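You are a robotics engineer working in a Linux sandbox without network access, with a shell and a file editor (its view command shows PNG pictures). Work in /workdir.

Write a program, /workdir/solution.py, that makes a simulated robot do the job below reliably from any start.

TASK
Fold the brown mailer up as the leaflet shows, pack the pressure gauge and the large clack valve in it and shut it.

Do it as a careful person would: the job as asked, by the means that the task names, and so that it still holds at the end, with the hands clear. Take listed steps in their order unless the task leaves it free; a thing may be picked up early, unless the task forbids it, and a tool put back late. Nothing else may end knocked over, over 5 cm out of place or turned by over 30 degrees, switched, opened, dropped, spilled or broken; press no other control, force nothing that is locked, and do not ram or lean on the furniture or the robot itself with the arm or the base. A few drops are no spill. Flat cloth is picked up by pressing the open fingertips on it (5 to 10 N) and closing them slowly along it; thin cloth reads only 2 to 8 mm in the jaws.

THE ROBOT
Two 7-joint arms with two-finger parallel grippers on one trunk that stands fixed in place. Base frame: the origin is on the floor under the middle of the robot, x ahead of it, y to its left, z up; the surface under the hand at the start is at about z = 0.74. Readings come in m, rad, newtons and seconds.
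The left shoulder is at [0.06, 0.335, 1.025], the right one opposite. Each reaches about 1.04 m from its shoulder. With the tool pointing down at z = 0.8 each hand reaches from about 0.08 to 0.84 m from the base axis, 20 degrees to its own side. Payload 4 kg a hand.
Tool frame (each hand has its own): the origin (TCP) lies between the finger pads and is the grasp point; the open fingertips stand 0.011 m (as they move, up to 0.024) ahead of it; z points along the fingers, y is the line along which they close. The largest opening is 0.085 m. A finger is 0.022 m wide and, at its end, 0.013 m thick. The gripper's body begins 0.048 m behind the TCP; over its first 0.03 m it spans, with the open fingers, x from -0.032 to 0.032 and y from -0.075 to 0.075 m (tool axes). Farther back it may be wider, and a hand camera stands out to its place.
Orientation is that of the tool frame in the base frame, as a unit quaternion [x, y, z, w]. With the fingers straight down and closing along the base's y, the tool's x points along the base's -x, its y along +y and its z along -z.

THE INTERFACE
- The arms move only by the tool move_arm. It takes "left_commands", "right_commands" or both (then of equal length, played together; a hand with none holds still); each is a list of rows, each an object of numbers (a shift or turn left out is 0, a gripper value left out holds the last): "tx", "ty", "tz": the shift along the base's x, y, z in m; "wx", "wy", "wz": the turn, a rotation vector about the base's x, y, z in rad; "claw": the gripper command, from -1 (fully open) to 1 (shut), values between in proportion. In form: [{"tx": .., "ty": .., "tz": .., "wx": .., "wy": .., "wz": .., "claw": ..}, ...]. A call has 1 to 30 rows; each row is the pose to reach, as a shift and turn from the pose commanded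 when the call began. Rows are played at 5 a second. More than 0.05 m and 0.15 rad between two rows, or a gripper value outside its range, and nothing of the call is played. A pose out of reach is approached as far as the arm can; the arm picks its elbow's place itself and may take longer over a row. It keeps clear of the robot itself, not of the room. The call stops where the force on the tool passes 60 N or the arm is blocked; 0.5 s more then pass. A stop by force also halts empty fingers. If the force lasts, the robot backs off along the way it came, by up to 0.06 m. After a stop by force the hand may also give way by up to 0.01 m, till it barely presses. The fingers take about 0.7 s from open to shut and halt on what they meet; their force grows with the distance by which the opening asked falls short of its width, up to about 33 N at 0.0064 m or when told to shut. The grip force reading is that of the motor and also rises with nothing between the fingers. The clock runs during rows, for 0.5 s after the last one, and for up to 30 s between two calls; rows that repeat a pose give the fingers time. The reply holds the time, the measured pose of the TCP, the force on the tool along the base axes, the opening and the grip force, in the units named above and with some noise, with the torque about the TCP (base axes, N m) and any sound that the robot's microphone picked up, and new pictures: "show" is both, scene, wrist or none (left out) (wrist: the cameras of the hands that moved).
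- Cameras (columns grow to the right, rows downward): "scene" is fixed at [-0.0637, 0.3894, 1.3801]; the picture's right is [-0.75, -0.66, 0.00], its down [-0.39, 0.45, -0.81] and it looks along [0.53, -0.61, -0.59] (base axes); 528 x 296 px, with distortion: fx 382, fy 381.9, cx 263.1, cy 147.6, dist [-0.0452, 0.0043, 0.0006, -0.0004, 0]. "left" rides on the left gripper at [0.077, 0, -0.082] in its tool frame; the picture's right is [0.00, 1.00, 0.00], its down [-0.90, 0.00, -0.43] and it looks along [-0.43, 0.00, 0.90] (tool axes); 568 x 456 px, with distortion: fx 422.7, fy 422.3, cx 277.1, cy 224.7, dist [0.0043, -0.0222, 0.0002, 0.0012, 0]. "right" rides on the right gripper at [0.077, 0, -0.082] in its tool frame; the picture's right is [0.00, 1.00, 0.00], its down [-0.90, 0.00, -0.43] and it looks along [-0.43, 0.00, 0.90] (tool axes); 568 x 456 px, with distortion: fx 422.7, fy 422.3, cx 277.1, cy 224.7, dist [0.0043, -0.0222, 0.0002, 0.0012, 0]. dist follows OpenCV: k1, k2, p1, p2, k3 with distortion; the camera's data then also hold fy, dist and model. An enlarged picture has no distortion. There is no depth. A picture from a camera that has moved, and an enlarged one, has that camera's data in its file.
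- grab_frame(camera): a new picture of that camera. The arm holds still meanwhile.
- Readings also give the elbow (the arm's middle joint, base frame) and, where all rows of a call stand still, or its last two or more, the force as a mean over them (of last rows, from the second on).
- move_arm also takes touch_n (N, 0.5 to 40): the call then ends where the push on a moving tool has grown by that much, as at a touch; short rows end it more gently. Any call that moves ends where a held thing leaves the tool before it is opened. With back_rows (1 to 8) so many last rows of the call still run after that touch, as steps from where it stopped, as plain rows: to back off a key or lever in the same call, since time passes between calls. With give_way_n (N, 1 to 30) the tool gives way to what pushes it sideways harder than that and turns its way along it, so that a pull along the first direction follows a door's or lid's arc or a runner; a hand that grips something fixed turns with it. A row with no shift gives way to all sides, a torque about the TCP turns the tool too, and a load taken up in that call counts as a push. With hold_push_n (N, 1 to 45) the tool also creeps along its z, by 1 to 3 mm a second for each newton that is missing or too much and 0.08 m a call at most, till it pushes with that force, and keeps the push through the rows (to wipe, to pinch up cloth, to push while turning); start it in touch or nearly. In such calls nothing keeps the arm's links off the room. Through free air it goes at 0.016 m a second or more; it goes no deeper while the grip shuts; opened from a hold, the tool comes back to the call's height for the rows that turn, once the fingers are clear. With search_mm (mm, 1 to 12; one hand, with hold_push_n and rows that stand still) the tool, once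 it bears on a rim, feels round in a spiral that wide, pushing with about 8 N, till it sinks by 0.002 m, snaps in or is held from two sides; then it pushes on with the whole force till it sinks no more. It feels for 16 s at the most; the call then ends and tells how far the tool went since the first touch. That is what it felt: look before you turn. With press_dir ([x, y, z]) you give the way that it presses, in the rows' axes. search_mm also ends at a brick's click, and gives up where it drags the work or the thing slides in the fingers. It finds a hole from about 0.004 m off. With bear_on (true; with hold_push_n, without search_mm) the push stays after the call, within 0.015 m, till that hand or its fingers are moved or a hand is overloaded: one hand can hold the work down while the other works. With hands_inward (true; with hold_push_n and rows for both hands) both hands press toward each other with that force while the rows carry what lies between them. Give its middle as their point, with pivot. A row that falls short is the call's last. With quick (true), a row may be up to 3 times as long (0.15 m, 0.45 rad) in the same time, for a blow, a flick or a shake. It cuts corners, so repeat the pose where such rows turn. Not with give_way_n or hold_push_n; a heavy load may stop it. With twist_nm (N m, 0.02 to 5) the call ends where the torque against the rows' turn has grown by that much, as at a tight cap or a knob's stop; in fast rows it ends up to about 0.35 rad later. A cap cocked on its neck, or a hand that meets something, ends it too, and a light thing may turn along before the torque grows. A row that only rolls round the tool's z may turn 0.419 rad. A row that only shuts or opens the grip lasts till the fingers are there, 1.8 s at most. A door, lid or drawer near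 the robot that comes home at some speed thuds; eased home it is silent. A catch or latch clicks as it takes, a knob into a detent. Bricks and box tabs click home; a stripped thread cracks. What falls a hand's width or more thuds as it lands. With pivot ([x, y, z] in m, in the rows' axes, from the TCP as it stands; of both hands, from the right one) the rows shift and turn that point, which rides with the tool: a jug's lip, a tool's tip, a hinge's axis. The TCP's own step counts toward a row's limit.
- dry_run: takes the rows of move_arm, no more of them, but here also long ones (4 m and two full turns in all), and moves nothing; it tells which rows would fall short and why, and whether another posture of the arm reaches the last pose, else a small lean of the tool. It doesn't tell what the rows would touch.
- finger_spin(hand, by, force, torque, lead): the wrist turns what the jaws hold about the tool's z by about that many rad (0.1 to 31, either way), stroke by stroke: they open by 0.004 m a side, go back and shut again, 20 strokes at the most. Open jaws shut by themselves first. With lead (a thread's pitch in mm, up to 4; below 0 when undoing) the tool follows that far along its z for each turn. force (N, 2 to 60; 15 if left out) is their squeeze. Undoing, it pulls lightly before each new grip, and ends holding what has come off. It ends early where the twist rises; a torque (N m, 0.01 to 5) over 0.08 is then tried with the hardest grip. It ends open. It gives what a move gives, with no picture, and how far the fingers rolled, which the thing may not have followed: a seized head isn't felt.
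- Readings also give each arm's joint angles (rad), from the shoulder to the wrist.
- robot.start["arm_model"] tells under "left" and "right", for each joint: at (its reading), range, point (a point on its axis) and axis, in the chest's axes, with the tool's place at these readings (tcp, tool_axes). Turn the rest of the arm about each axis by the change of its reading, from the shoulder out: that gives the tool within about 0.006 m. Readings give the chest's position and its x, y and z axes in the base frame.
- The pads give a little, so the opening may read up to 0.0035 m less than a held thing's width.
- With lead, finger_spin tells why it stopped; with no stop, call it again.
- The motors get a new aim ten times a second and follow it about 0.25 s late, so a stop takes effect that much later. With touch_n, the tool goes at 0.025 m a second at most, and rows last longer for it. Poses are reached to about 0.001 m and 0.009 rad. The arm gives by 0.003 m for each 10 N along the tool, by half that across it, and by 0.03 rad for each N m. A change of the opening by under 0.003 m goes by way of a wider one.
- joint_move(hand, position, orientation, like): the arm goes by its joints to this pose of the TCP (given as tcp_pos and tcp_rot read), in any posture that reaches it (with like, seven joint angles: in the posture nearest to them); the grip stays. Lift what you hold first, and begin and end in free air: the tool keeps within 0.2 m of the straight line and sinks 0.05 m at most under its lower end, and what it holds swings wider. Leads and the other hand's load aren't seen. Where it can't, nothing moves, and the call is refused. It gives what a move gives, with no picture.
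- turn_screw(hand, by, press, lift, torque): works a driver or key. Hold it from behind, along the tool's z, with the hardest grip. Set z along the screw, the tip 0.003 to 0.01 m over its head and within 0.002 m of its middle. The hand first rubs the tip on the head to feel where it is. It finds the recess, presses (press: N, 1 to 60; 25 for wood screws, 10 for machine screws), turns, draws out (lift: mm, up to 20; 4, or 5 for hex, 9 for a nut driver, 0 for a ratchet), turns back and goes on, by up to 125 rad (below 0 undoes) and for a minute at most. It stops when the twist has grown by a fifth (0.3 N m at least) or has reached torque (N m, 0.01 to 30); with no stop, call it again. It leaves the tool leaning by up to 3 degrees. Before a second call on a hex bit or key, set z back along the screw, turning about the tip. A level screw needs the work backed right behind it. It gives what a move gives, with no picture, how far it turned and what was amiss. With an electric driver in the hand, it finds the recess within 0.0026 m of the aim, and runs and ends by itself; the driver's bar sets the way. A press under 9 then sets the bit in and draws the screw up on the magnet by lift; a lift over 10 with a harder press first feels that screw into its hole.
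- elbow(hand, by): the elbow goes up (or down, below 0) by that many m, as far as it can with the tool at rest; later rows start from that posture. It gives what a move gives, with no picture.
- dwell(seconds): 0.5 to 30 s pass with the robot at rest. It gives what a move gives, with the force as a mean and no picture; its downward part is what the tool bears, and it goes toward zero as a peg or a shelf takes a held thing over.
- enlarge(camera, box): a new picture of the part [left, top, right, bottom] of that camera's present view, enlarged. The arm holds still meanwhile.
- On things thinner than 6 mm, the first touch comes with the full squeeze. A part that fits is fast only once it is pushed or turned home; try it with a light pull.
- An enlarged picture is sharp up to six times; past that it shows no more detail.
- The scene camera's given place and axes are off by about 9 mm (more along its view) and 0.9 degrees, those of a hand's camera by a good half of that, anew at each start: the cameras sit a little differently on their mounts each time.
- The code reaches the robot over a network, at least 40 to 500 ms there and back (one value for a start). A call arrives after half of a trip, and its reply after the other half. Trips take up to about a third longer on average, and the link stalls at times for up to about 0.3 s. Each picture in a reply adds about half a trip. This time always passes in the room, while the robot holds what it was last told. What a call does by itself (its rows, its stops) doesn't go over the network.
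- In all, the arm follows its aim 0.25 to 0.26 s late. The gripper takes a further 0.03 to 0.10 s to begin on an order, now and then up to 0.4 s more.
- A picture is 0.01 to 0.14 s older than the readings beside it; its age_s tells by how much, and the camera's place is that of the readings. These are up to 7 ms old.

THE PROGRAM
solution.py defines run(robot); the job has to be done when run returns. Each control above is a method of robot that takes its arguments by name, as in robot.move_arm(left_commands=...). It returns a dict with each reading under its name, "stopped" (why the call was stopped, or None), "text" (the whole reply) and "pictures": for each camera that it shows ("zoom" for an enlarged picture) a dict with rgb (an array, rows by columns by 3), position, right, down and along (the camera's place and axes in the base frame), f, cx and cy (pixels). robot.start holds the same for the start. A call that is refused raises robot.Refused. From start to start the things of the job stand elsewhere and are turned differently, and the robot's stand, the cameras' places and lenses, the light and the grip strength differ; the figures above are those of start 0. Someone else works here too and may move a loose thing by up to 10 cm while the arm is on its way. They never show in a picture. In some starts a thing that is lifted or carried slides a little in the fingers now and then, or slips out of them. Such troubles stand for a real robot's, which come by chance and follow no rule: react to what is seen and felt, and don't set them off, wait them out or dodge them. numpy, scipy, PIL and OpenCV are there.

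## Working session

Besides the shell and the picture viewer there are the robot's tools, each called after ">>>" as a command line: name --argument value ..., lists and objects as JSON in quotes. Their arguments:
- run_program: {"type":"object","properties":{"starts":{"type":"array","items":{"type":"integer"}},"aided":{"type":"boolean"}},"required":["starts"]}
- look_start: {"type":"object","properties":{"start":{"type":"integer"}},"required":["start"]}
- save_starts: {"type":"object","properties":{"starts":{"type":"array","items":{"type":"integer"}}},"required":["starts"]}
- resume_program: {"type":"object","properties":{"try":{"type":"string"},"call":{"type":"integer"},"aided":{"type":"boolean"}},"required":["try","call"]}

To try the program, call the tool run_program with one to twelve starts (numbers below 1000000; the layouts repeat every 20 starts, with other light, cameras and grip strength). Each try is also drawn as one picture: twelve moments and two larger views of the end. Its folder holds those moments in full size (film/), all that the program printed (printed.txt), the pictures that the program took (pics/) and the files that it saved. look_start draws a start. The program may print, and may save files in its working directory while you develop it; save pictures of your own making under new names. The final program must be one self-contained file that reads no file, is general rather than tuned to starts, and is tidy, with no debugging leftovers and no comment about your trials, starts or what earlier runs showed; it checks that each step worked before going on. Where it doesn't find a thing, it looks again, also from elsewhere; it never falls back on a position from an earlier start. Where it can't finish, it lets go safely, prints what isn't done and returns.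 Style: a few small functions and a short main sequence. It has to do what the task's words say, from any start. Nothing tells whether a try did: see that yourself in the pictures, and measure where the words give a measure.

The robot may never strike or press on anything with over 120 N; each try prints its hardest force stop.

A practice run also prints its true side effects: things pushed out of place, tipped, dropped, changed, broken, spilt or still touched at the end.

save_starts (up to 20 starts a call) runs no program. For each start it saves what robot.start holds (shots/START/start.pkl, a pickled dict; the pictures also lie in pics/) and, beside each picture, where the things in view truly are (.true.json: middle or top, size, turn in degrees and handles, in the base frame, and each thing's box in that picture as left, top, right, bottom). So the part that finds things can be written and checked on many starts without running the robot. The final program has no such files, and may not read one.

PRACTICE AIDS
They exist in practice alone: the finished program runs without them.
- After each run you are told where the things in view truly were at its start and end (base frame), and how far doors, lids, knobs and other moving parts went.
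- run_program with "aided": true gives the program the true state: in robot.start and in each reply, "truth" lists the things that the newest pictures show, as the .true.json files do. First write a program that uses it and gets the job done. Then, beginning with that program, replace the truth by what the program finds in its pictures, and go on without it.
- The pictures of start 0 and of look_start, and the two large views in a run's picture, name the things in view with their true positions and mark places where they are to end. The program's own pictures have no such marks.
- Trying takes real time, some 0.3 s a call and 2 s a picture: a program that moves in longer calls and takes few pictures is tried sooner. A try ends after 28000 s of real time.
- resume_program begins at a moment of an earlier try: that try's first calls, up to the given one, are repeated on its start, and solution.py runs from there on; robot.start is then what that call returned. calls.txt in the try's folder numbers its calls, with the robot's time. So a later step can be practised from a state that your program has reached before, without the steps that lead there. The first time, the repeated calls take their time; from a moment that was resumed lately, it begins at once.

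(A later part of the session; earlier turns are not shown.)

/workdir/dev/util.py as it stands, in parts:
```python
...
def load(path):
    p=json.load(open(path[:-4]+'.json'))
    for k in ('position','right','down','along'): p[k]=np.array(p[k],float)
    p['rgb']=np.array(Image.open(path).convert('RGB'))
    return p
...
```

View /workdir/my/a.png

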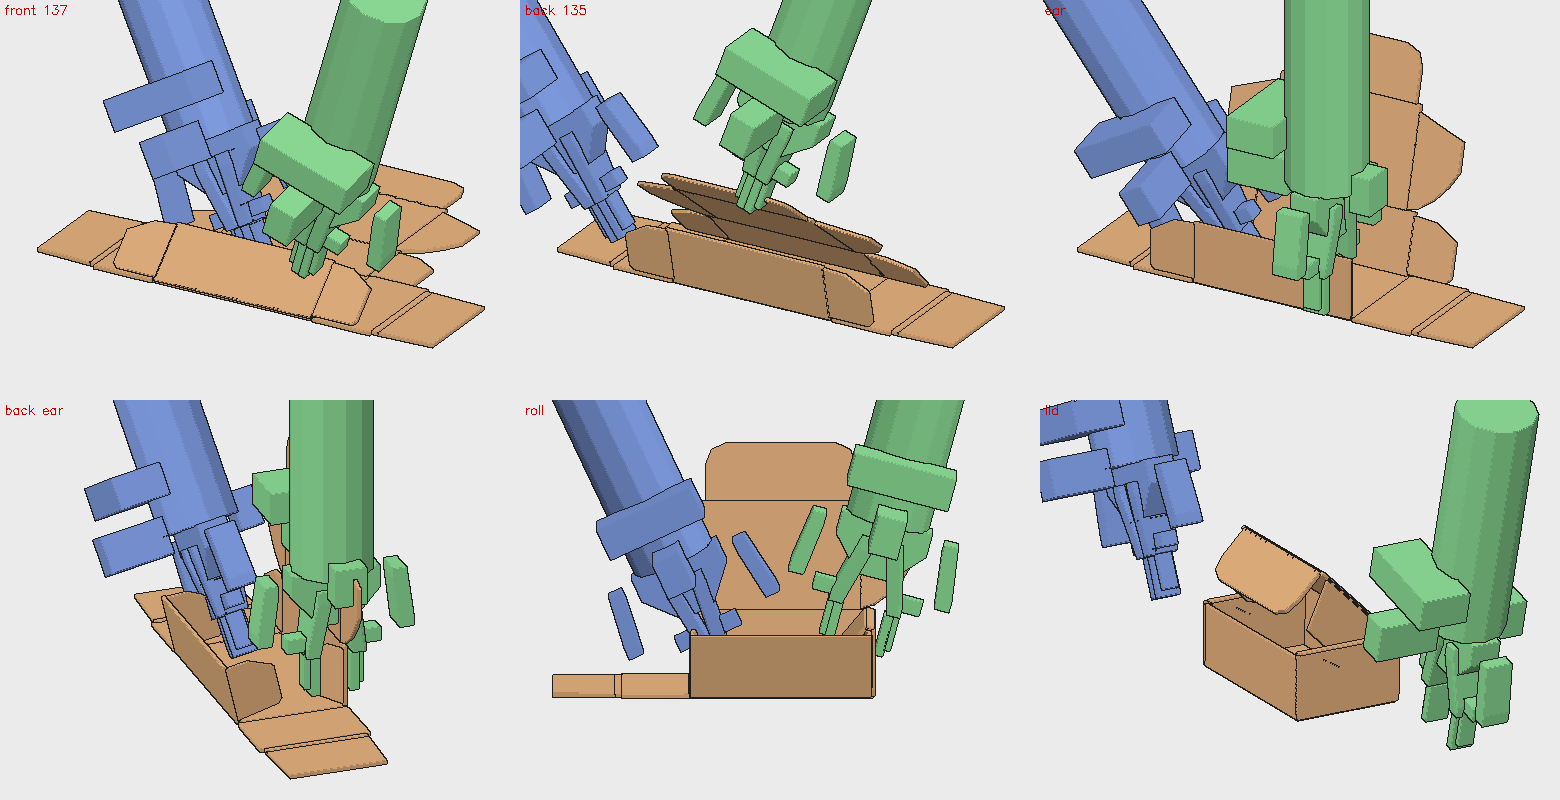

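```bash
cd /workdir; ls; ls dev runs; cat dev/base.py
```

```text
dev
my
pics
runs
shots
solution.py
start0
dev:
base.py
e1.py
e2.py
e3.py
e4.py
e5.py
geo.py
hand_rect.py
sheet.py
t1.py
util.py
view.py

runs:
002_start0
003_start0
004_start10
005_start10
006_start10
007_start10
008_start10
009_start10
010_start1
011_start10
012_start10
013_start10
014_start10
015_start10
016_start10
017_start10
import numpy as np, pickle, time
from scipy.spatial.transform import Rotation as Rot
from PIL import Image
np.set_printoptions(precision=4, suppress=True, linewidth=160)
DOWN=Rot.from_quat([0,1,0,0])
TIP=0.024
HANDS=('left','right')
def rv(x=0,y=0,z=0): return Rot.from_rotvec(np.radians([x,y,z]))
SHORT={'front wall':'F','back wall':'B','lid':'L','tuck flap':'T'}
for sd in ('left','right'):
    for k,v in {'front ear':'fe','back ear':'be','outer wall':'o','wall top':'t','inner wall':'i','lid wing':'w'}.items(): SHORT[sd+' '+k]=sd[0]+v
class Rig:
    """poses are in the box frame once frame is set; point = TCP + off in tool axes"""
    def __init__(s,robot):
        s.robot=robot; s.last=robot.start
        s.cmd={}; s.sync(); s.n=0
        s.o=np.zeros(3); s.Rb=Rot.identity()
    def sync(s,hs=HANDS):
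        for h in hs:
            s.cmd[h]=(np.array(s.last[h+'_tcp_pos']),Rot.from_quat(s.last[h+'_tcp_rot']))
    def frame(s,x,y,yaw,z=0.74):
        s.o=np.array([x,y,z]); s.Rb=rv(z=yaw)
    def world(s,p,R,off=(0,0,TIP)):
        Rw=s.Rb*R
        return s.o+s.Rb.apply(np.array(p,float))-Rw.apply(off),Rw
    def local(s,h,off=(0,0,TIP),cmd=False):
        p,R=s.cmd[h] if cmd else (np.array(s.last[h+'_tcp_pos']),Rot.from_quat(s.last[h+'_tcp_rot']))
        return s.Rb.inv().apply(p+R.apply(off)-s.o),s.Rb.inv()*R
    def play(s,paths,step=0.04,turn=0.13,**kw):
        """paths: hand -> list of (p,R,claw) world poses, equal lengths"""
        seq={h:[] for h in paths}; prev={h:s.cmd[h] for h in paths}
        for i in range(len(next(iter(paths.values())))):
            n=1
            for h in paths:
                p,R,c=paths[h][i]
                n=max(n,int(np.ceil(max(np.linalg.norm(p-prev[h][0])/step,(R*prev[h][1].inv()).magnitude()/turn))))
            for h in paths:
                p,R,c=paths[h][i]; p0,R0=prev[h]; w=(R*R0.inv()).as_rotvec()
                seq[h]+=[(p0+(p-p0)*k/n,Rot.from_rotvec(w*k/n)*R0,c) for k in range(1,n+1)]
                prev[h]=(p,R)
        N=len(next(iter(seq.values())))
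        for a in range(0,N,30):
            args={}
            for h in seq:
                p0,R0=s.cmd[h]; rows=[]
                for p,R,c in seq[h][a:a+30]:
                    row=dict(zip(('tx','ty','tz','wx','wy','wz'),map(float,np.r_[p-p0,(R*R0.inv()).as_rotvec()])))
                    if c is not None: row['claw']=float(c)
                    rows.append(row)
                args[h+'_commands']=rows
            r=s.last=s.robot.move_arm(**args,**kw); s.n+=1
            for h in seq: s.cmd[h]=seq[h][a:a+30][-1][:2]
            extra=[l for l in r['text'].split('\n') if not l.startswith(('time','left_','right_','chest','left joints','right joints','stopped in','hardest press','stops so far'))]
            if extra: print('   TEXT',extra)
            if r['stopped']:
                print('   stopped:',r['stopped'][11:75]); s.sync(list(seq)); break
            for h in seq:
                e=np.linalg.norm(np.array(r[h+'_tcp_pos'])-s.cmd[h][0])
                if e>0.008: print('   SHORT',h,round(e,4)); s.sync([h])
        return r
    def path(s,h,pts,off=(0,0,TIP),claw=None,**kw):
        return s.play({h:[(*s.world(q[0],q[1],off),q[2] if len(q)>2 else claw) for q in pts]},**kw)
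    def go(s,h,p,R=None,off=(0,0,TIP),claw=None,**kw):
        if R is None: R=s.local(h,cmd=True)[1]
        return s.path(h,[(p,R)],off,claw,**kw)
    def rel(s,h,d,**kw):
        p,R=s.local(h,cmd=True)
        return s.go(h,p+np.array(d),R,**kw)
    def force(s,h): return s.Rb.inv().apply(s.last[h+'_ft_force'])
    def say(s,tag,h=None,off=(0,0,TIP)):
        t='%s t=%.0f'%(tag,s.last['time'])
        for k in ([h] if h else HANDS):
            t+=' %s %.0f,%.0f,%.1f f %.0f,%.0f,%.0f'%(k[0],*s.local(k,off)[0]*1000,*s.force(k))
        s.record(tag); print('#%d'%(len(s.log)-1),t,s.angles())
    def record(s,tag):
        if not hasattr(s,'log'): s.log=[]; s.A={}; s.bp=(np.zeros(3),0)
        for x in s.last.get('truth') or []:
            if x['name'][13:] in SHORT: s.A[SHORT[x['name'][13:]]]=x['now']
            if x['name']=='brown mailer': s.bp=(s.Rb.inv().apply(np.array(x['centre'])-s.o)*1000-[0,0,1.3],x['yaw']-s.Rb.as_euler('zyx',degrees=True)[0])
        e=dict(n=len(s.log),tag=tag,A=dict(s.A),pos=s.bp[0],yaw=s.bp[1])
        for h in HANDS:
            p,R=s.local(h,(0,0,0)); e[h]=(p,R.as_quat(),s.last[h+'_finger_gap']); e[h+'_q']=s.last[h+'_joint angles']
        s.log.append(e); pickle.dump(s.log,open('log.pkl','wb'))
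    def angles(s,r=None):
        T=(r or s.last).get('truth') or []
        t=' '.join('%s=%.0f'%(SHORT[x['name'][13:]],x['now']) for x in sorted(T,key=lambda x:x['name']) if x['name'][13:] in SHORT and abs(x['now'])>1.5)
        for x in T:
            if x['name']=='brown mailer': t+=' box=%d,%d,%d/%.0f/%d'%(*np.round(s.Rb.inv().apply(np.array(x['centre'])-s.o)*1000),x['yaw']-s.Rb.as_euler('zyx',degrees=True)[0],x['tilt'])
        return t
    def true_frame(s,T):
        P={'front wall':((0,-0.0515),(0,-0.0815)),'back wall':((0,0.0515),(0,0.082)),'lid':((0,0.112),(0,0.162)),'tuck flap':((0,0.211),(0,0.238))}
        for sd,k in (('left',-1),('right',1)):
            P[sd+' outer wall']=((k*0.084,0),(k*0.114,0)); P[sd+' wall top']=((k*0.1445,0),(k*0.1475,0)); P[sd+' inner wall']=((k*0.151,0),(k*0.1805,0))
        A=[];B=[]
        for x in T:
            if x['name']=='brown mailer': A.append((0,0));B.append(x['centre'][:2])
            n=x['name'][13:]
            if n in P and abs(x['now'])<1: A+=list(P[n]);B+=[x['pivot'][:2],x['centre'][:2]]
        A=np.array(A)@[1,1j];B=np.array(B)@[1,1j]
        r=np.sum((B-B.mean())*np.conj(A-A.mean())); r/=abs(r); c=B.mean()-r*A.mean()
        print('true frame',c,np.degrees(np.angle(r)),len(A),np.abs(B-c-r*A).max())
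        s.frame(c.real,c.imag,np.degrees(np.angle(r)))
    def zoom(s,p,half=0.16,cam='scene'):
        c=s.robot.start['pictures']['scene'] if not hasattr(s,'scene') else s.scene
        d=s.o+s.Rb.apply(p)-c['position']; z=d@c['along']
        u,v=c['cx']+c['f']*(d@c['right'])/z,c['cy']+c['f']*(d@c['down'])/z; w=c['f']*half/z; h=w*296/528
        u=np.clip(u,w,528-w); v=np.clip(v,h,296-h)
        r=s.robot.enlarge(camera=cam,box=[int(u-w),int(v-h),int(u+w),int(v+h)]); s.n+=1
        return r
def tool(spin=0,lx=0,ly=0):
    """box frame; spin 0: camera toward the box's front (-Y); lx, ly: lean of the wrist toward +X, +Y"""
    return rv(x=-ly,y=lx)*rv(z=90+spin)*DOWN
SHOULDER={'left':np.array([0.06,0.335,0]),'right':np.array([0.06,-0.335,0])}
def bear(g,h,n=25,rows=5,comp=0.35):
    d=SHOULDER[h]-np.array(g.last[h+'_tcp_pos']); d[2]=0; d=d/np.linalg.norm(d)*comp-[0,0,1]
    r=g.last=g.robot.move_arm(**{h+'_commands':[{'tx':0.0}]*rows},hold_push_n=n,bear_on=True,press_dir=list(d/np.linalg.norm(d)))
    g.sync([h])
def ang(g,k):
    for x in g.last['truth']:
        if SHORT.get(x['name'][13:])==k: return x['now']
def boxframe(g,T=None):
    T=T or g.last['truth']
    P={'front wall':(0,-0.0515),'back wall':(0,0.0515),'left outer wall':(-0.084,0),'right outer wall':(0.084,0)}
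    A=[];B=[]
    for x in T:
        if x['name']=='brown mailer': A.append((0,0));B.append(x['centre'][:2]); yaw=x['yaw']
        n=x['name'][13:]
        if n in P: A+=[P[n]];B+=[x['pivot'][:2]]
    A=np.array(A)@[1,1j];B=np.array(B)@[1,1j]
    r=np.sum((B-B.mean())*np.conj(A-A.mean()))+0.01*np.exp(1j*np.radians(yaw)); r/=abs(r); c=B.mean()-r*A.mean()
    g.frame(c.real,c.imag,np.degrees(np.angle(r)))
```

```bash
cd /workdir; cat dev/geo.py; cat dev/e2.py; cat dev/view.py; cat dev/sheet.py; cat dev/util.py
```

```text
import numpy as np, cv2
from scipy.spatial.transform import Rotation as Rot
from scipy.spatial import ConvexHull
from PIL import Image
def mir(P,s): return [(s*x,y) for x,y in P]
def rectp(x,y0,y1): return [(-x,y0),(x,y0),(x,y1),(-x,y1)]
# name: parent, hinge point, outward dir, outline (mm, flat)
PAN={'base':(None,None,None,rectp(84,-51.5,51.5)),
 'F':('base',(0,-51.5),(0,-1),rectp(82,-110.5,-51.5)),
 'B':('base',(0,51.5),(0,1),rectp(82,51.5,112)),
 'L':('B',(0,112),(0,1),rectp(73,112,211)),
 'T':('L',(0,211),(0,1),[(-68,211),(68,211),(68,245),(63,258),(50,264),(-50,264),(-63,258),(-68,245)])}
for k,s in (('l',-1),('r',1)):
    PAN[k+'fe']=('F',(s*81.5,0),(s,0),mir([(81.5,-55),(123,-55),(127,-59),(127,-93),(104,-107),(81.5,-108.5)],s))
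    PAN[k+'be']=('B',(s*81.5,0),(s,0),mir([(81.5,55),(123,55),(127,59),(127,93),(104,107),(81.5,108.5)],s))
    PAN[k+'o']=('base',(s*84,0),(s,0),mir([(84,-52),(90,-53),(144.5,-53),(144.5,53),(90,53),(84,52)],s))
    PAN[k+'t']=(k+'o',(s*144.5,0),(s,0),mir([(144.5,-49),(151,-49),(151,49),(144.5,49)],s))
    PAN[k+'i']=(k+'t',(s*151,0),(s,0),mir([(151,-49),(207,-46.5),(207,46.5),(151,49)],s))
    PAN[k+'w']=('L',(s*73,0),(s,0),mir([(73,113.5),(85,117),(100,128),(112,142),(121,157),(121,186),(73,204)],s))
def transforms(A):
    T={'base':(Rot.identity(),np.zeros(3))}
    for k,(par,h,d,_) in PAN.items():
        if par is None: continue
        R=Rot.from_rotvec(np.cross([*d,0],[0,0,1])*np.radians(A.get(k,0))); h=np.array([*h,1.5])
        Rp,tp=T[par]; T[k]=(Rp*R,Rp.apply(h-R.apply(h))+tp)
    return T
def panels(A,R0=Rot.identity(),t0=np.zeros(3)):
    T=transforms(A); out={}
    for k,(R,t) in T.items():
        V=np.array([(x,y,z) for x,y in PAN[k][3] for z in (0,3)],float)
        out[k]=R0.apply(R.apply(V)+t)+t0
    return out
def bx(x0,x1,y0,y1,z0,z1): return np.array([(x,y,z) for x in (x0,x1) for y in (y0,y1) for z in (z0,z1)],float)
def cyl(r,z0,z1): return np.array([(r*np.cos(a),r*np.sin(a),z) for a in np.arange(12)*np.pi/6 for z in (z0,z1)])
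def tipz(gap):
    y=gap/2+ (55.4-42.5)-13.2; return 24-57.2+np.sqrt(57.2**2-y*y)*1.0 if False else 24-13*(57.2-np.sqrt(57.2**2-(gap/2*0.87)**2))/13.55
def hand(p,R,gap=0):
    """p: TCP in mm"""
    z=tipz(gap); g=gap/2; P={}
    for s in (-1,1):
        m=np.array([1,s,1]); k='+' if s>0 else '-'
        P['pad'+k]=bx(-11,11,g,g+7.5,z-37.5,z)*m
        P['back'+k]=bx(-7.5,7.5,g+7,g+13,z-45,z-6)*m
        P['knob'+k]=bx(-7.5,7.5,g+7,g+30,z-57,z-44)*m
        P['knuckle'+k]=np.vstack([bx(-14,14,g+1,g+13,z-48,z-39),bx(-19.5,19.5,7,19,-83,-71)])*m
        P['link'+k]=np.vstack([bx(-13,13,62,75,-44,-34),bx(-13,13,56,68,-93,-83)])*m
    P['palm']=np.vstack([bx(-14,14,-15,15,-49,-48),bx(-14,14,-42,42,-100,-78)])
    P['body']=cyl(38,-330,-100); P['cam']=bx(35,96,-13,13,-118,-83); P['block']=bx(-54,-33,-15,15,-119,-83); P['vis']=bx(30,78,-47,47,-165,-135)
    return {k:R.apply(v)+p for k,v in P.items()}
def samples(V):
    H=ConvexHull(V); pts=[V]
    for s in H.simplices:
        for a,b in ((0,1),(1,2),(0,2)):
            n=max(2,int(np.linalg.norm(V[s[a]]-V[s[b]])/3)); pts.append(np.linspace(V[s[a]],V[s[b]],n))
    return np.vstack(pts),H.equations
def clearance(A,B,n=3):
    SA={k:samples(v) for k,v in A.items()}; SB={k:samples(v) for k,v in B.items()}; out=[]
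    for a,(pa,ea) in SA.items():
        for b,(pb,eb) in SB.items():
            if np.max(np.maximum(A[a].min(0)-B[b].max(0),B[b].min(0)-A[a].max(0)))>40: continue
            d=min((pa@eb[:,:3].T+eb[:,3]).max(1).min(),(pb@ea[:,:3].T+ea[:,3]).max(1).min())
            out.append((round(float(d),1),a,b))
    return sorted(out)[:n]
def render(groups,az=-60,el=25,centre=(0,0,60),scale=1.1,size=(520,400),text=''):
    a,e=np.radians([az,el]); fw=-np.array([np.cos(e)*np.cos(a),np.cos(e)*np.sin(a),np.sin(e)]); rt=np.array([-np.sin(a),np.cos(a),0]); dn=np.cross(fw,rt)
    W,H=size; img=np.full((H,W,3),235,np.uint8); zb=np.full((H,W),1e9); ids=np.zeros((H,W),int); n=0
    for items,col in groups:
        for k,V in items.items():
            Hh=ConvexHull(V); Q=(V-centre)@np.array([rt,dn,fw]).T; uv=Q[:,:2]*scale+[W/2,H/2]; n+=1
            for s,eq in zip(Hh.simplices,Hh.equations):
                nz=eq[:3]@fw
                if nz>-1e-3: continue
                x0,y0=np.maximum(np.floor(uv[s].min(0)),0).astype(int); x1,y1=np.minimum(np.ceil(uv[s].max(0))+1,[W,H]).astype(int)
                if x1<=x0 or y1<=y0: continue
                m=np.zeros((y1-y0,x1-x0),np.uint8); cv2.fillConvexPoly(m,np.round((uv[s]-[x0,y0])*16).astype(np.int32),1,shift=4)
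                xx,yy=np.meshgrid(np.arange(x0,x1),np.arange(y0,y1))
                z=Q[s[0],2]-((xx-uv[s[0],0])*(eq[:3]@rt)+(yy-uv[s[0],1])*(eq[:3]@dn))/scale/nz
                z=np.clip(z,Q[s,2].min(),Q[s,2].max())
                ok=(m>0)&(z<zb[y0:y1,x0:x1]); zb[y0:y1,x0:x1][ok]=z[ok]; ids[y0:y1,x0:x1][ok]=n
                img[y0:y1,x0:x1][ok]=np.array(col)*(0.62+0.38*(eq[:3]@[0.35,-0.5,0.79]))
    img[1:][ids[1:]!=ids[:-1]]=30; img[:,1:][ids[:,1:]!=ids[:,:-1]]=30
    cv2.putText(img,text,(4,14),0,0.42,(200,0,0)); return img
def scene(A,hands,R0=Rot.identity(),t0=np.zeros(3)):
    return [(panels(A,R0,t0),(225,175,125))]+[(h,c) for h,c in zip(hands,((130,160,230),(140,220,150)))]
def grid(ims,cols=3,out='my/a.png'):
    while len(ims)%cols: ims.append(ims[0]*0)
    Image.fromarray(np.vstack([np.hstack(ims[i:i+cols]) for i in range(0,len(ims),cols)])).save(out)
def run(robot):
    g=Rig(robot); g.true_frame(robot.start['truth'])
    RL=tool(0,-35,10); RR=tool(0,0,0)
    g.go('right',[0.12,-0.14,0.15],RR,claw=1)
    X=0.025
    g.go('left',[X,0.035,0.2],RL,claw=1); g.go('left',[X,0.035,0.025]);g.go('left',[X,0.035,0.010])
    bear(g,'left',40); g.say('press','left')
    N=13
    g.go('right',[X,-0.128,0.05],RR,claw=1); g.go('right',[X,-0.128,0.008])
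    g.go('right',[X,-0.125,-0.0005]); 
    p0=g.local('right',cmd=True)[0]
    g.path('right',[(p0,RR)]*4,hold_push_n=N,press_dir=list(g.Rb.apply([0,1,0]))); g.say('edge','right')
    a=0
    for i in range(7):
        da=np.radians(5)
        d=g.Rb.apply([0,np.sin(a+da/2),np.cos(a+da/2)])*0.06*da
        r=g.last=robot.move_arm(right_commands=[dict(tx=d[0]*k,ty=d[1]*k,tz=d[2]*k) for k in (0.33,0.67,1)],hold_push_n=N,press_dir=list(g.Rb.apply([0,np.cos(a),-np.sin(a)])))
        a+=da
        g.say('lift','right')
        if i>2 and abs(g.force('right')[1])<1: break
    g.sync(['right'])
    g.rel('right',[0,-0.03,0]); g.say('released','right')
    if ang(g,'F')<8: return
    R2=tool(0,0,-20)
    off=(-0.011,0,TIP-0.008)
    def at(a,r=0.06):
        a=np.radians(a); return [X,-0.0515-r*np.cos(a)-0.0015*np.sin(a),0.0015+r*np.sin(a)-0.0015*np.cos(a)]
    a=ang(g,'F')
    g.go('right',np.array(at(a))+[0,-0.01,0.002],R2,off=off); g.say('under','right',off)
    for a1 in (45,60):
        g.path('right',[(at(b),R2) for b in np.arange(a,a1+1,5)]+[(at(a1),R2)]*4,off=off); g.say('to %d'%a1,'right',off)
        a=a1-25
        g.path('right',[(at(b),R2) for b in np.arange(a1,a-1,-5)],off=off); g.say('  back','right',off)
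    off=(-0.011,0,TIP)
    for a1 in (90,105,120,135):
        g.path('right',[(at(b,0.052),R2) for b in np.arange(a,a1+1,5)]+[(at(a1,0.052),R2)]*4,off=off); g.say('to %d'%a1,'right',off)
        if a1==120: g.last=robot.dwell(seconds=20); g.say('  held 20s','right',off)
        a=a1-45
        g.path('right',[(at(b,0.052),R2) for b in np.arange(a1,a-1,-5)],off=off); g.say('  back','right',off)
        g.last=robot.dwell(seconds=20); print('     20s',g.angles())
"""view.py RUN 'tags or indices' az el [scale] : draw logged states"""
import sys,glob,pickle; sys.path.insert(0,'dev')
from geo import *
run=sorted(glob.glob('runs/*'))[-1] if sys.argv[1]=='-' else glob.glob('runs/'+sys.argv[1]+'*')[0]
L=pickle.load(open(run+'/log.pkl','rb'))
sel=eval('L['+sys.argv[2]+']') if ':' in sys.argv[2] else [L[int(i)] for i in sys.argv[2].split(',')]
views=eval(sys.argv[3]) if len(sys.argv)>3 else [(-70,25)]
sc=float(sys.argv[4]) if len(sys.argv)>4 else 1.2
cen=eval(sys.argv[5]) if len(sys.argv)>5 else (0,0,70)
ims=[]
for e in sel:
    hs=[hand(np.array(e[h][0])*1000,Rot.from_quat(e[h][1]),e[h][2]*1000) for h in ('left','right')]
    R0=Rot.from_euler('z',e['yaw'],degrees=True); t0=np.array(e['pos'])
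    P=panels(e['A'],R0,t0)
    print(e['n'],e['tag'],'L',clearance(hs[0],P,2),'R',clearance(hs[1],P,2),'LR',clearance(hs[0],hs[1],1))
    for az,el in views: ims.append(render(scene(e['A'],hs,R0,t0),az,el,centre=cen,scale=sc,text='%d %s'%(e['n'],e['tag'])))
grid(ims)
import sys,glob,os
from PIL import Image,ImageDraw
def sheet(fs,out='my/a.png',cols=3,w=528):
    ims=[Image.open(f).convert('RGB') for f in fs]
    ims=[i.resize((w,int(i.height*w/i.width))) for i in ims]
    h=max(i.height for i in ims)
    S=Image.new('RGB',(w*cols,h*((len(ims)+cols-1)//cols)))
    for k,(i,f) in enumerate(zip(ims,fs)):
        ImageDraw.Draw(i).text((3,3),os.path.basename(f),fill=(255,255,0)); S.paste(i,(w*(k%cols),h*(k//cols)))
    S.save(out)
if __name__=='__main__':
    run=sorted(glob.glob('runs/*'))[-1] if sys.argv[1]=='-' else glob.glob('runs/'+sys.argv[1]+'*')[0]
    fs=[f for f in sorted(glob.glob(run+'/pics/*'+(sys.argv[2] if len(sys.argv)>2 else 'zoom')+'*.png')) if '/000_' not in f]
    if len(sys.argv)>3: fs=eval('fs['+sys.argv[3]+']')
    print(run,len(fs)); sheet(fs,cols=int(sys.argv[4]) if len(sys.argv)>4 else 3)
import numpy as np, json, glob, cv2
from PIL import Image
def load(path):
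    p=json.load(open(path[:-4]+'.json'))
    for k in ('position','right','down','along'): p[k]=np.array(p[k],float)
    p['rgb']=np.array(Image.open(path).convert('RGB'))
    return p
def project(p,P):
    d=np.asarray(P)-p['position']
    z=d@p['along']; x=d@p['right']/z; y=d@p['down']/z
    if p.get('dist') is not None:
        k1,k2,p1,p2,k3=p['dist']; r2=x*x+y*y; k=1+k1*r2+k2*r2*r2+k3*r2**3
        x,y=x*k+2*p1*x*y+p2*(r2+2*x*x), y*k+p1*(r2+2*y*y)+2*p2*x*y
    return np.stack([p['cx']+p['f']*x,p['cy']+p.get('fy',p['f'])*y],-1)
def rect(p,c,yaw,x0,x1,y0,y1,res,z=0.743):
    X,Y=np.meshgrid(np.arange(x0,x1,res),np.arange(y1,y0,-res))
    a=np.radians(yaw)
    P=np.stack([c[0]+X*np.cos(a)-Y*np.sin(a),c[1]+X*np.sin(a)+Y*np.cos(a),X*0+z],-1)
    uv=project(p,P).astype(np.float32)
    return cv2.remap(p['rgb'],uv[...,0],uv[...,1],cv2.INTER_CUBIC)
```

View /workdir/start0/pics/000_scene.png

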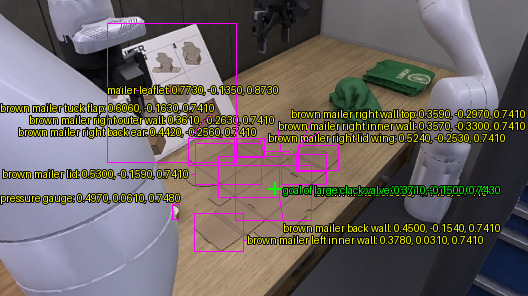

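```bash
cd /workdir; python3 - <<'E'
import json,glob,numpy as np
for s in range(20):
    T={}
    for f in glob.glob(f'shots/{s}/pics/*.true.json'):
        d=json.load(open(f)); d=d if isinstance(d,list) else d.get('things',d)
        for x in d: T[x['name']]=x
    o=f'{s:2d} '
    for n in T:
        if n.startswith('brown mailer ') or n.startswith('goal'): continue
        x=T[n]; c=x.get('centre') or x.get('top')
        o+=f"{n[:7]}({c[0]:.2f},{c[1]:.2f},{x.get('yaw',0):.0f}) "
    print(o)
print(json.dumps([T[n] for n in T if n in('brown mailer','pressure gauge','large clack valve','brown mailer lid','mailer leaflet')]))
E
ls shots/0 shots/0/pics
```

```text
 0 brown m(0.37,-0.15,-93) pressur(0.50,0.06,55) large c(0.48,0.15,-31) whistle(0.48,0.34,-90) whistle(0.41,0.34,-90) mailer (0.77,-0.14,-90) 
 1 brown m(0.43,-0.12,-120) pressur(0.44,0.23,-113) large c(0.58,0.24,-48) whistle(0.53,0.40,-90) whistle(0.46,0.39,-90) whistle(0.53,0.47,-90) copper (0.46,0.45,-90) 
 2 brown m(0.35,-0.26,-111) pressur(0.37,0.08,-174) large c(0.43,0.15,23) whistle(0.53,0.24,-90) 
 3 brown m(0.48,-0.11,-103) pressur(0.70,0.14,177) large c(0.43,0.09,-97) whistle(0.56,0.29,-90) whistle(0.63,0.29,-90) copper (0.56,0.35,-90) 
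 4 brown m(0.41,-0.26,-99) pressur(0.46,0.11,-128) large c(0.39,0.03,-164) whistle(0.48,0.24,-90) whistle(0.48,0.32,-90) 
 5 brown m(0.46,0.00,-120) pressur(0.40,0.26,-79) large c(0.35,0.15,26) whistle(0.53,0.40,-90) whistle(0.46,0.39,-90) 
 6 brown m(0.34,-0.20,-68) pressur(0.51,0.03,154) large c(0.45,0.19,-87) green t(0.41,-0.61,0) mailer (0.77,-0.17,-93) 
 7 brown m(0.45,-0.13,-124) pressur(0.35,0.19,-100) large c(0.47,0.13,-153) whistle(0.53,0.29,-90) whistle(0.46,0.29,-90) whistle(0.53,0.36,-90) copper (0.46,0.35,-90) 
 8 brown m(0.31,-0.10,-68) pressur(0.52,0.16,-45) large c(0.39,0.28,11) whistle(0.48,0.40,-90) mailer (0.77,-0.12,-91) whistle(0.41,0.39,-90) whistle(0.48,0.47,-90) copper (0.41,0.45,-90) 
 9 brown m(0.44,-0.12,144) pressur(0.43,0.11,-154) large c(0.52,0.01,178) whistle(0.58,0.24,-90) whistle(0.51,0.24,-90) whistle(0.58,0.32,-90) copper (0.51,0.30,-90) valve b(0.51,0.36,-90) spacer (0.58,0.38,-90) 
10 brown m(0.49,-0.15,-96) pressur(0.34,0.17,37) large c(0.56,0.20,-147) whistle(0.58,0.40,-90) whistle(0.51,0.39,-90) 
11 brown m(0.49,-0.14,-133) pressur(0.56,0.16,-107) large c(0.51,0.28,-173) 
12 brown m(0.45,-0.17,-1) pressur(0.46,0.14,130) large c(0.31,0.16,-113) whistle(0.48,0.29,-90) 
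13 brown m(0.32,-0.26,-76) pressur(0.38,0.02,147) large c(0.48,-0.00,-37) whistle(0.41,0.24,-90) whistle(0.48,0.24,-90) green t(0.41,-0.71,0) 
14 brown m(0.49,-0.08,164) pressur(0.42,0.12,-173) large c(0.51,0.27,156) 
15 brown m(0.47,-0.01,-147) pressur(0.36,0.20,-159) large c(0.51,0.20,-108) whistle(0.48,0.34,-90) whistle(0.48,0.41,-90) whistle(0.41,0.34,-90) copper (0.41,0.40,-90) 
16 brown m(0.51,0.09,-159) large c(0.41,0.28,-162) whistle(0.53,0.45,-90) whistle(0.53,0.52,-90) whistle(0.46,0.44,-90) copper (0.46,0.50,-90) valve b(0.46,0.56,-90) spacer (0.53,0.58,-90) pivot p(0.46,0.63,-90) whistle(0.50,0.61,-90) 
17 brown m(0.46,-0.06,178) pressur(0.38,0.21,-45) large c(0.55,0.11,165) 
18 brown m(0.51,-0.25,6) pressur(0.48,0.14,-64) large c(0.56,0.10,-138) whistle(0.53,0.24,-90) whistle(0.46,0.24,-90) 
19 brown m(0.38,-0.13,-103) pressur(0.53,0.27,-160) large c(0.51,0.15,0) whistle(0.53,0.40,-90) whistle(0.46,0.39,-90) whistle(0.53,0.47,-90) copper (0.46,0.45,-90) 
[{"name": "brown mailer", "centre": [0.379, -0.126, 0.741], "size": [0.166, 0.103, 0.003], "yaw": -103.0, "tilt": 0, "foot_top_z": [0.74, 0.743]}, {"name": "pressure gauge", "centre": [0.532, 0.273, 0.748], "size": [0.038, 0.052, 0.017], "yaw": -160.0, "tilt": 0, "foot_top_z": [0.74, 0.757], "box": [229, 87, 298, 140]}, {"name": "large clack valve", "centre": [0.506, 0.15, 0.749], "size": [0.046, 0.033, 0.018], "yaw": 0.0, "tilt": 0, "foot_top_z": [0.74, 0.758], "box": [67, 40, 120, 108]}, {"name": "brown mailer lid", "centre": [0.537, -0.164, 0.741], "moves": "turns", "axis": [-0.23, -0.97, 0.0], "pivot": [0.489, -0.152, 0.741], "now": -0.0, "shut_open": [90.0, 0.0]}]
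shots/0:
pics
start.pkl

shots/0/pics:
000_left.json
000_left.png
000_left.true.json
000_right.json
000_right.png
000_right.true.json
000_scene.json
000_scene.png
000_scene.true.json
```

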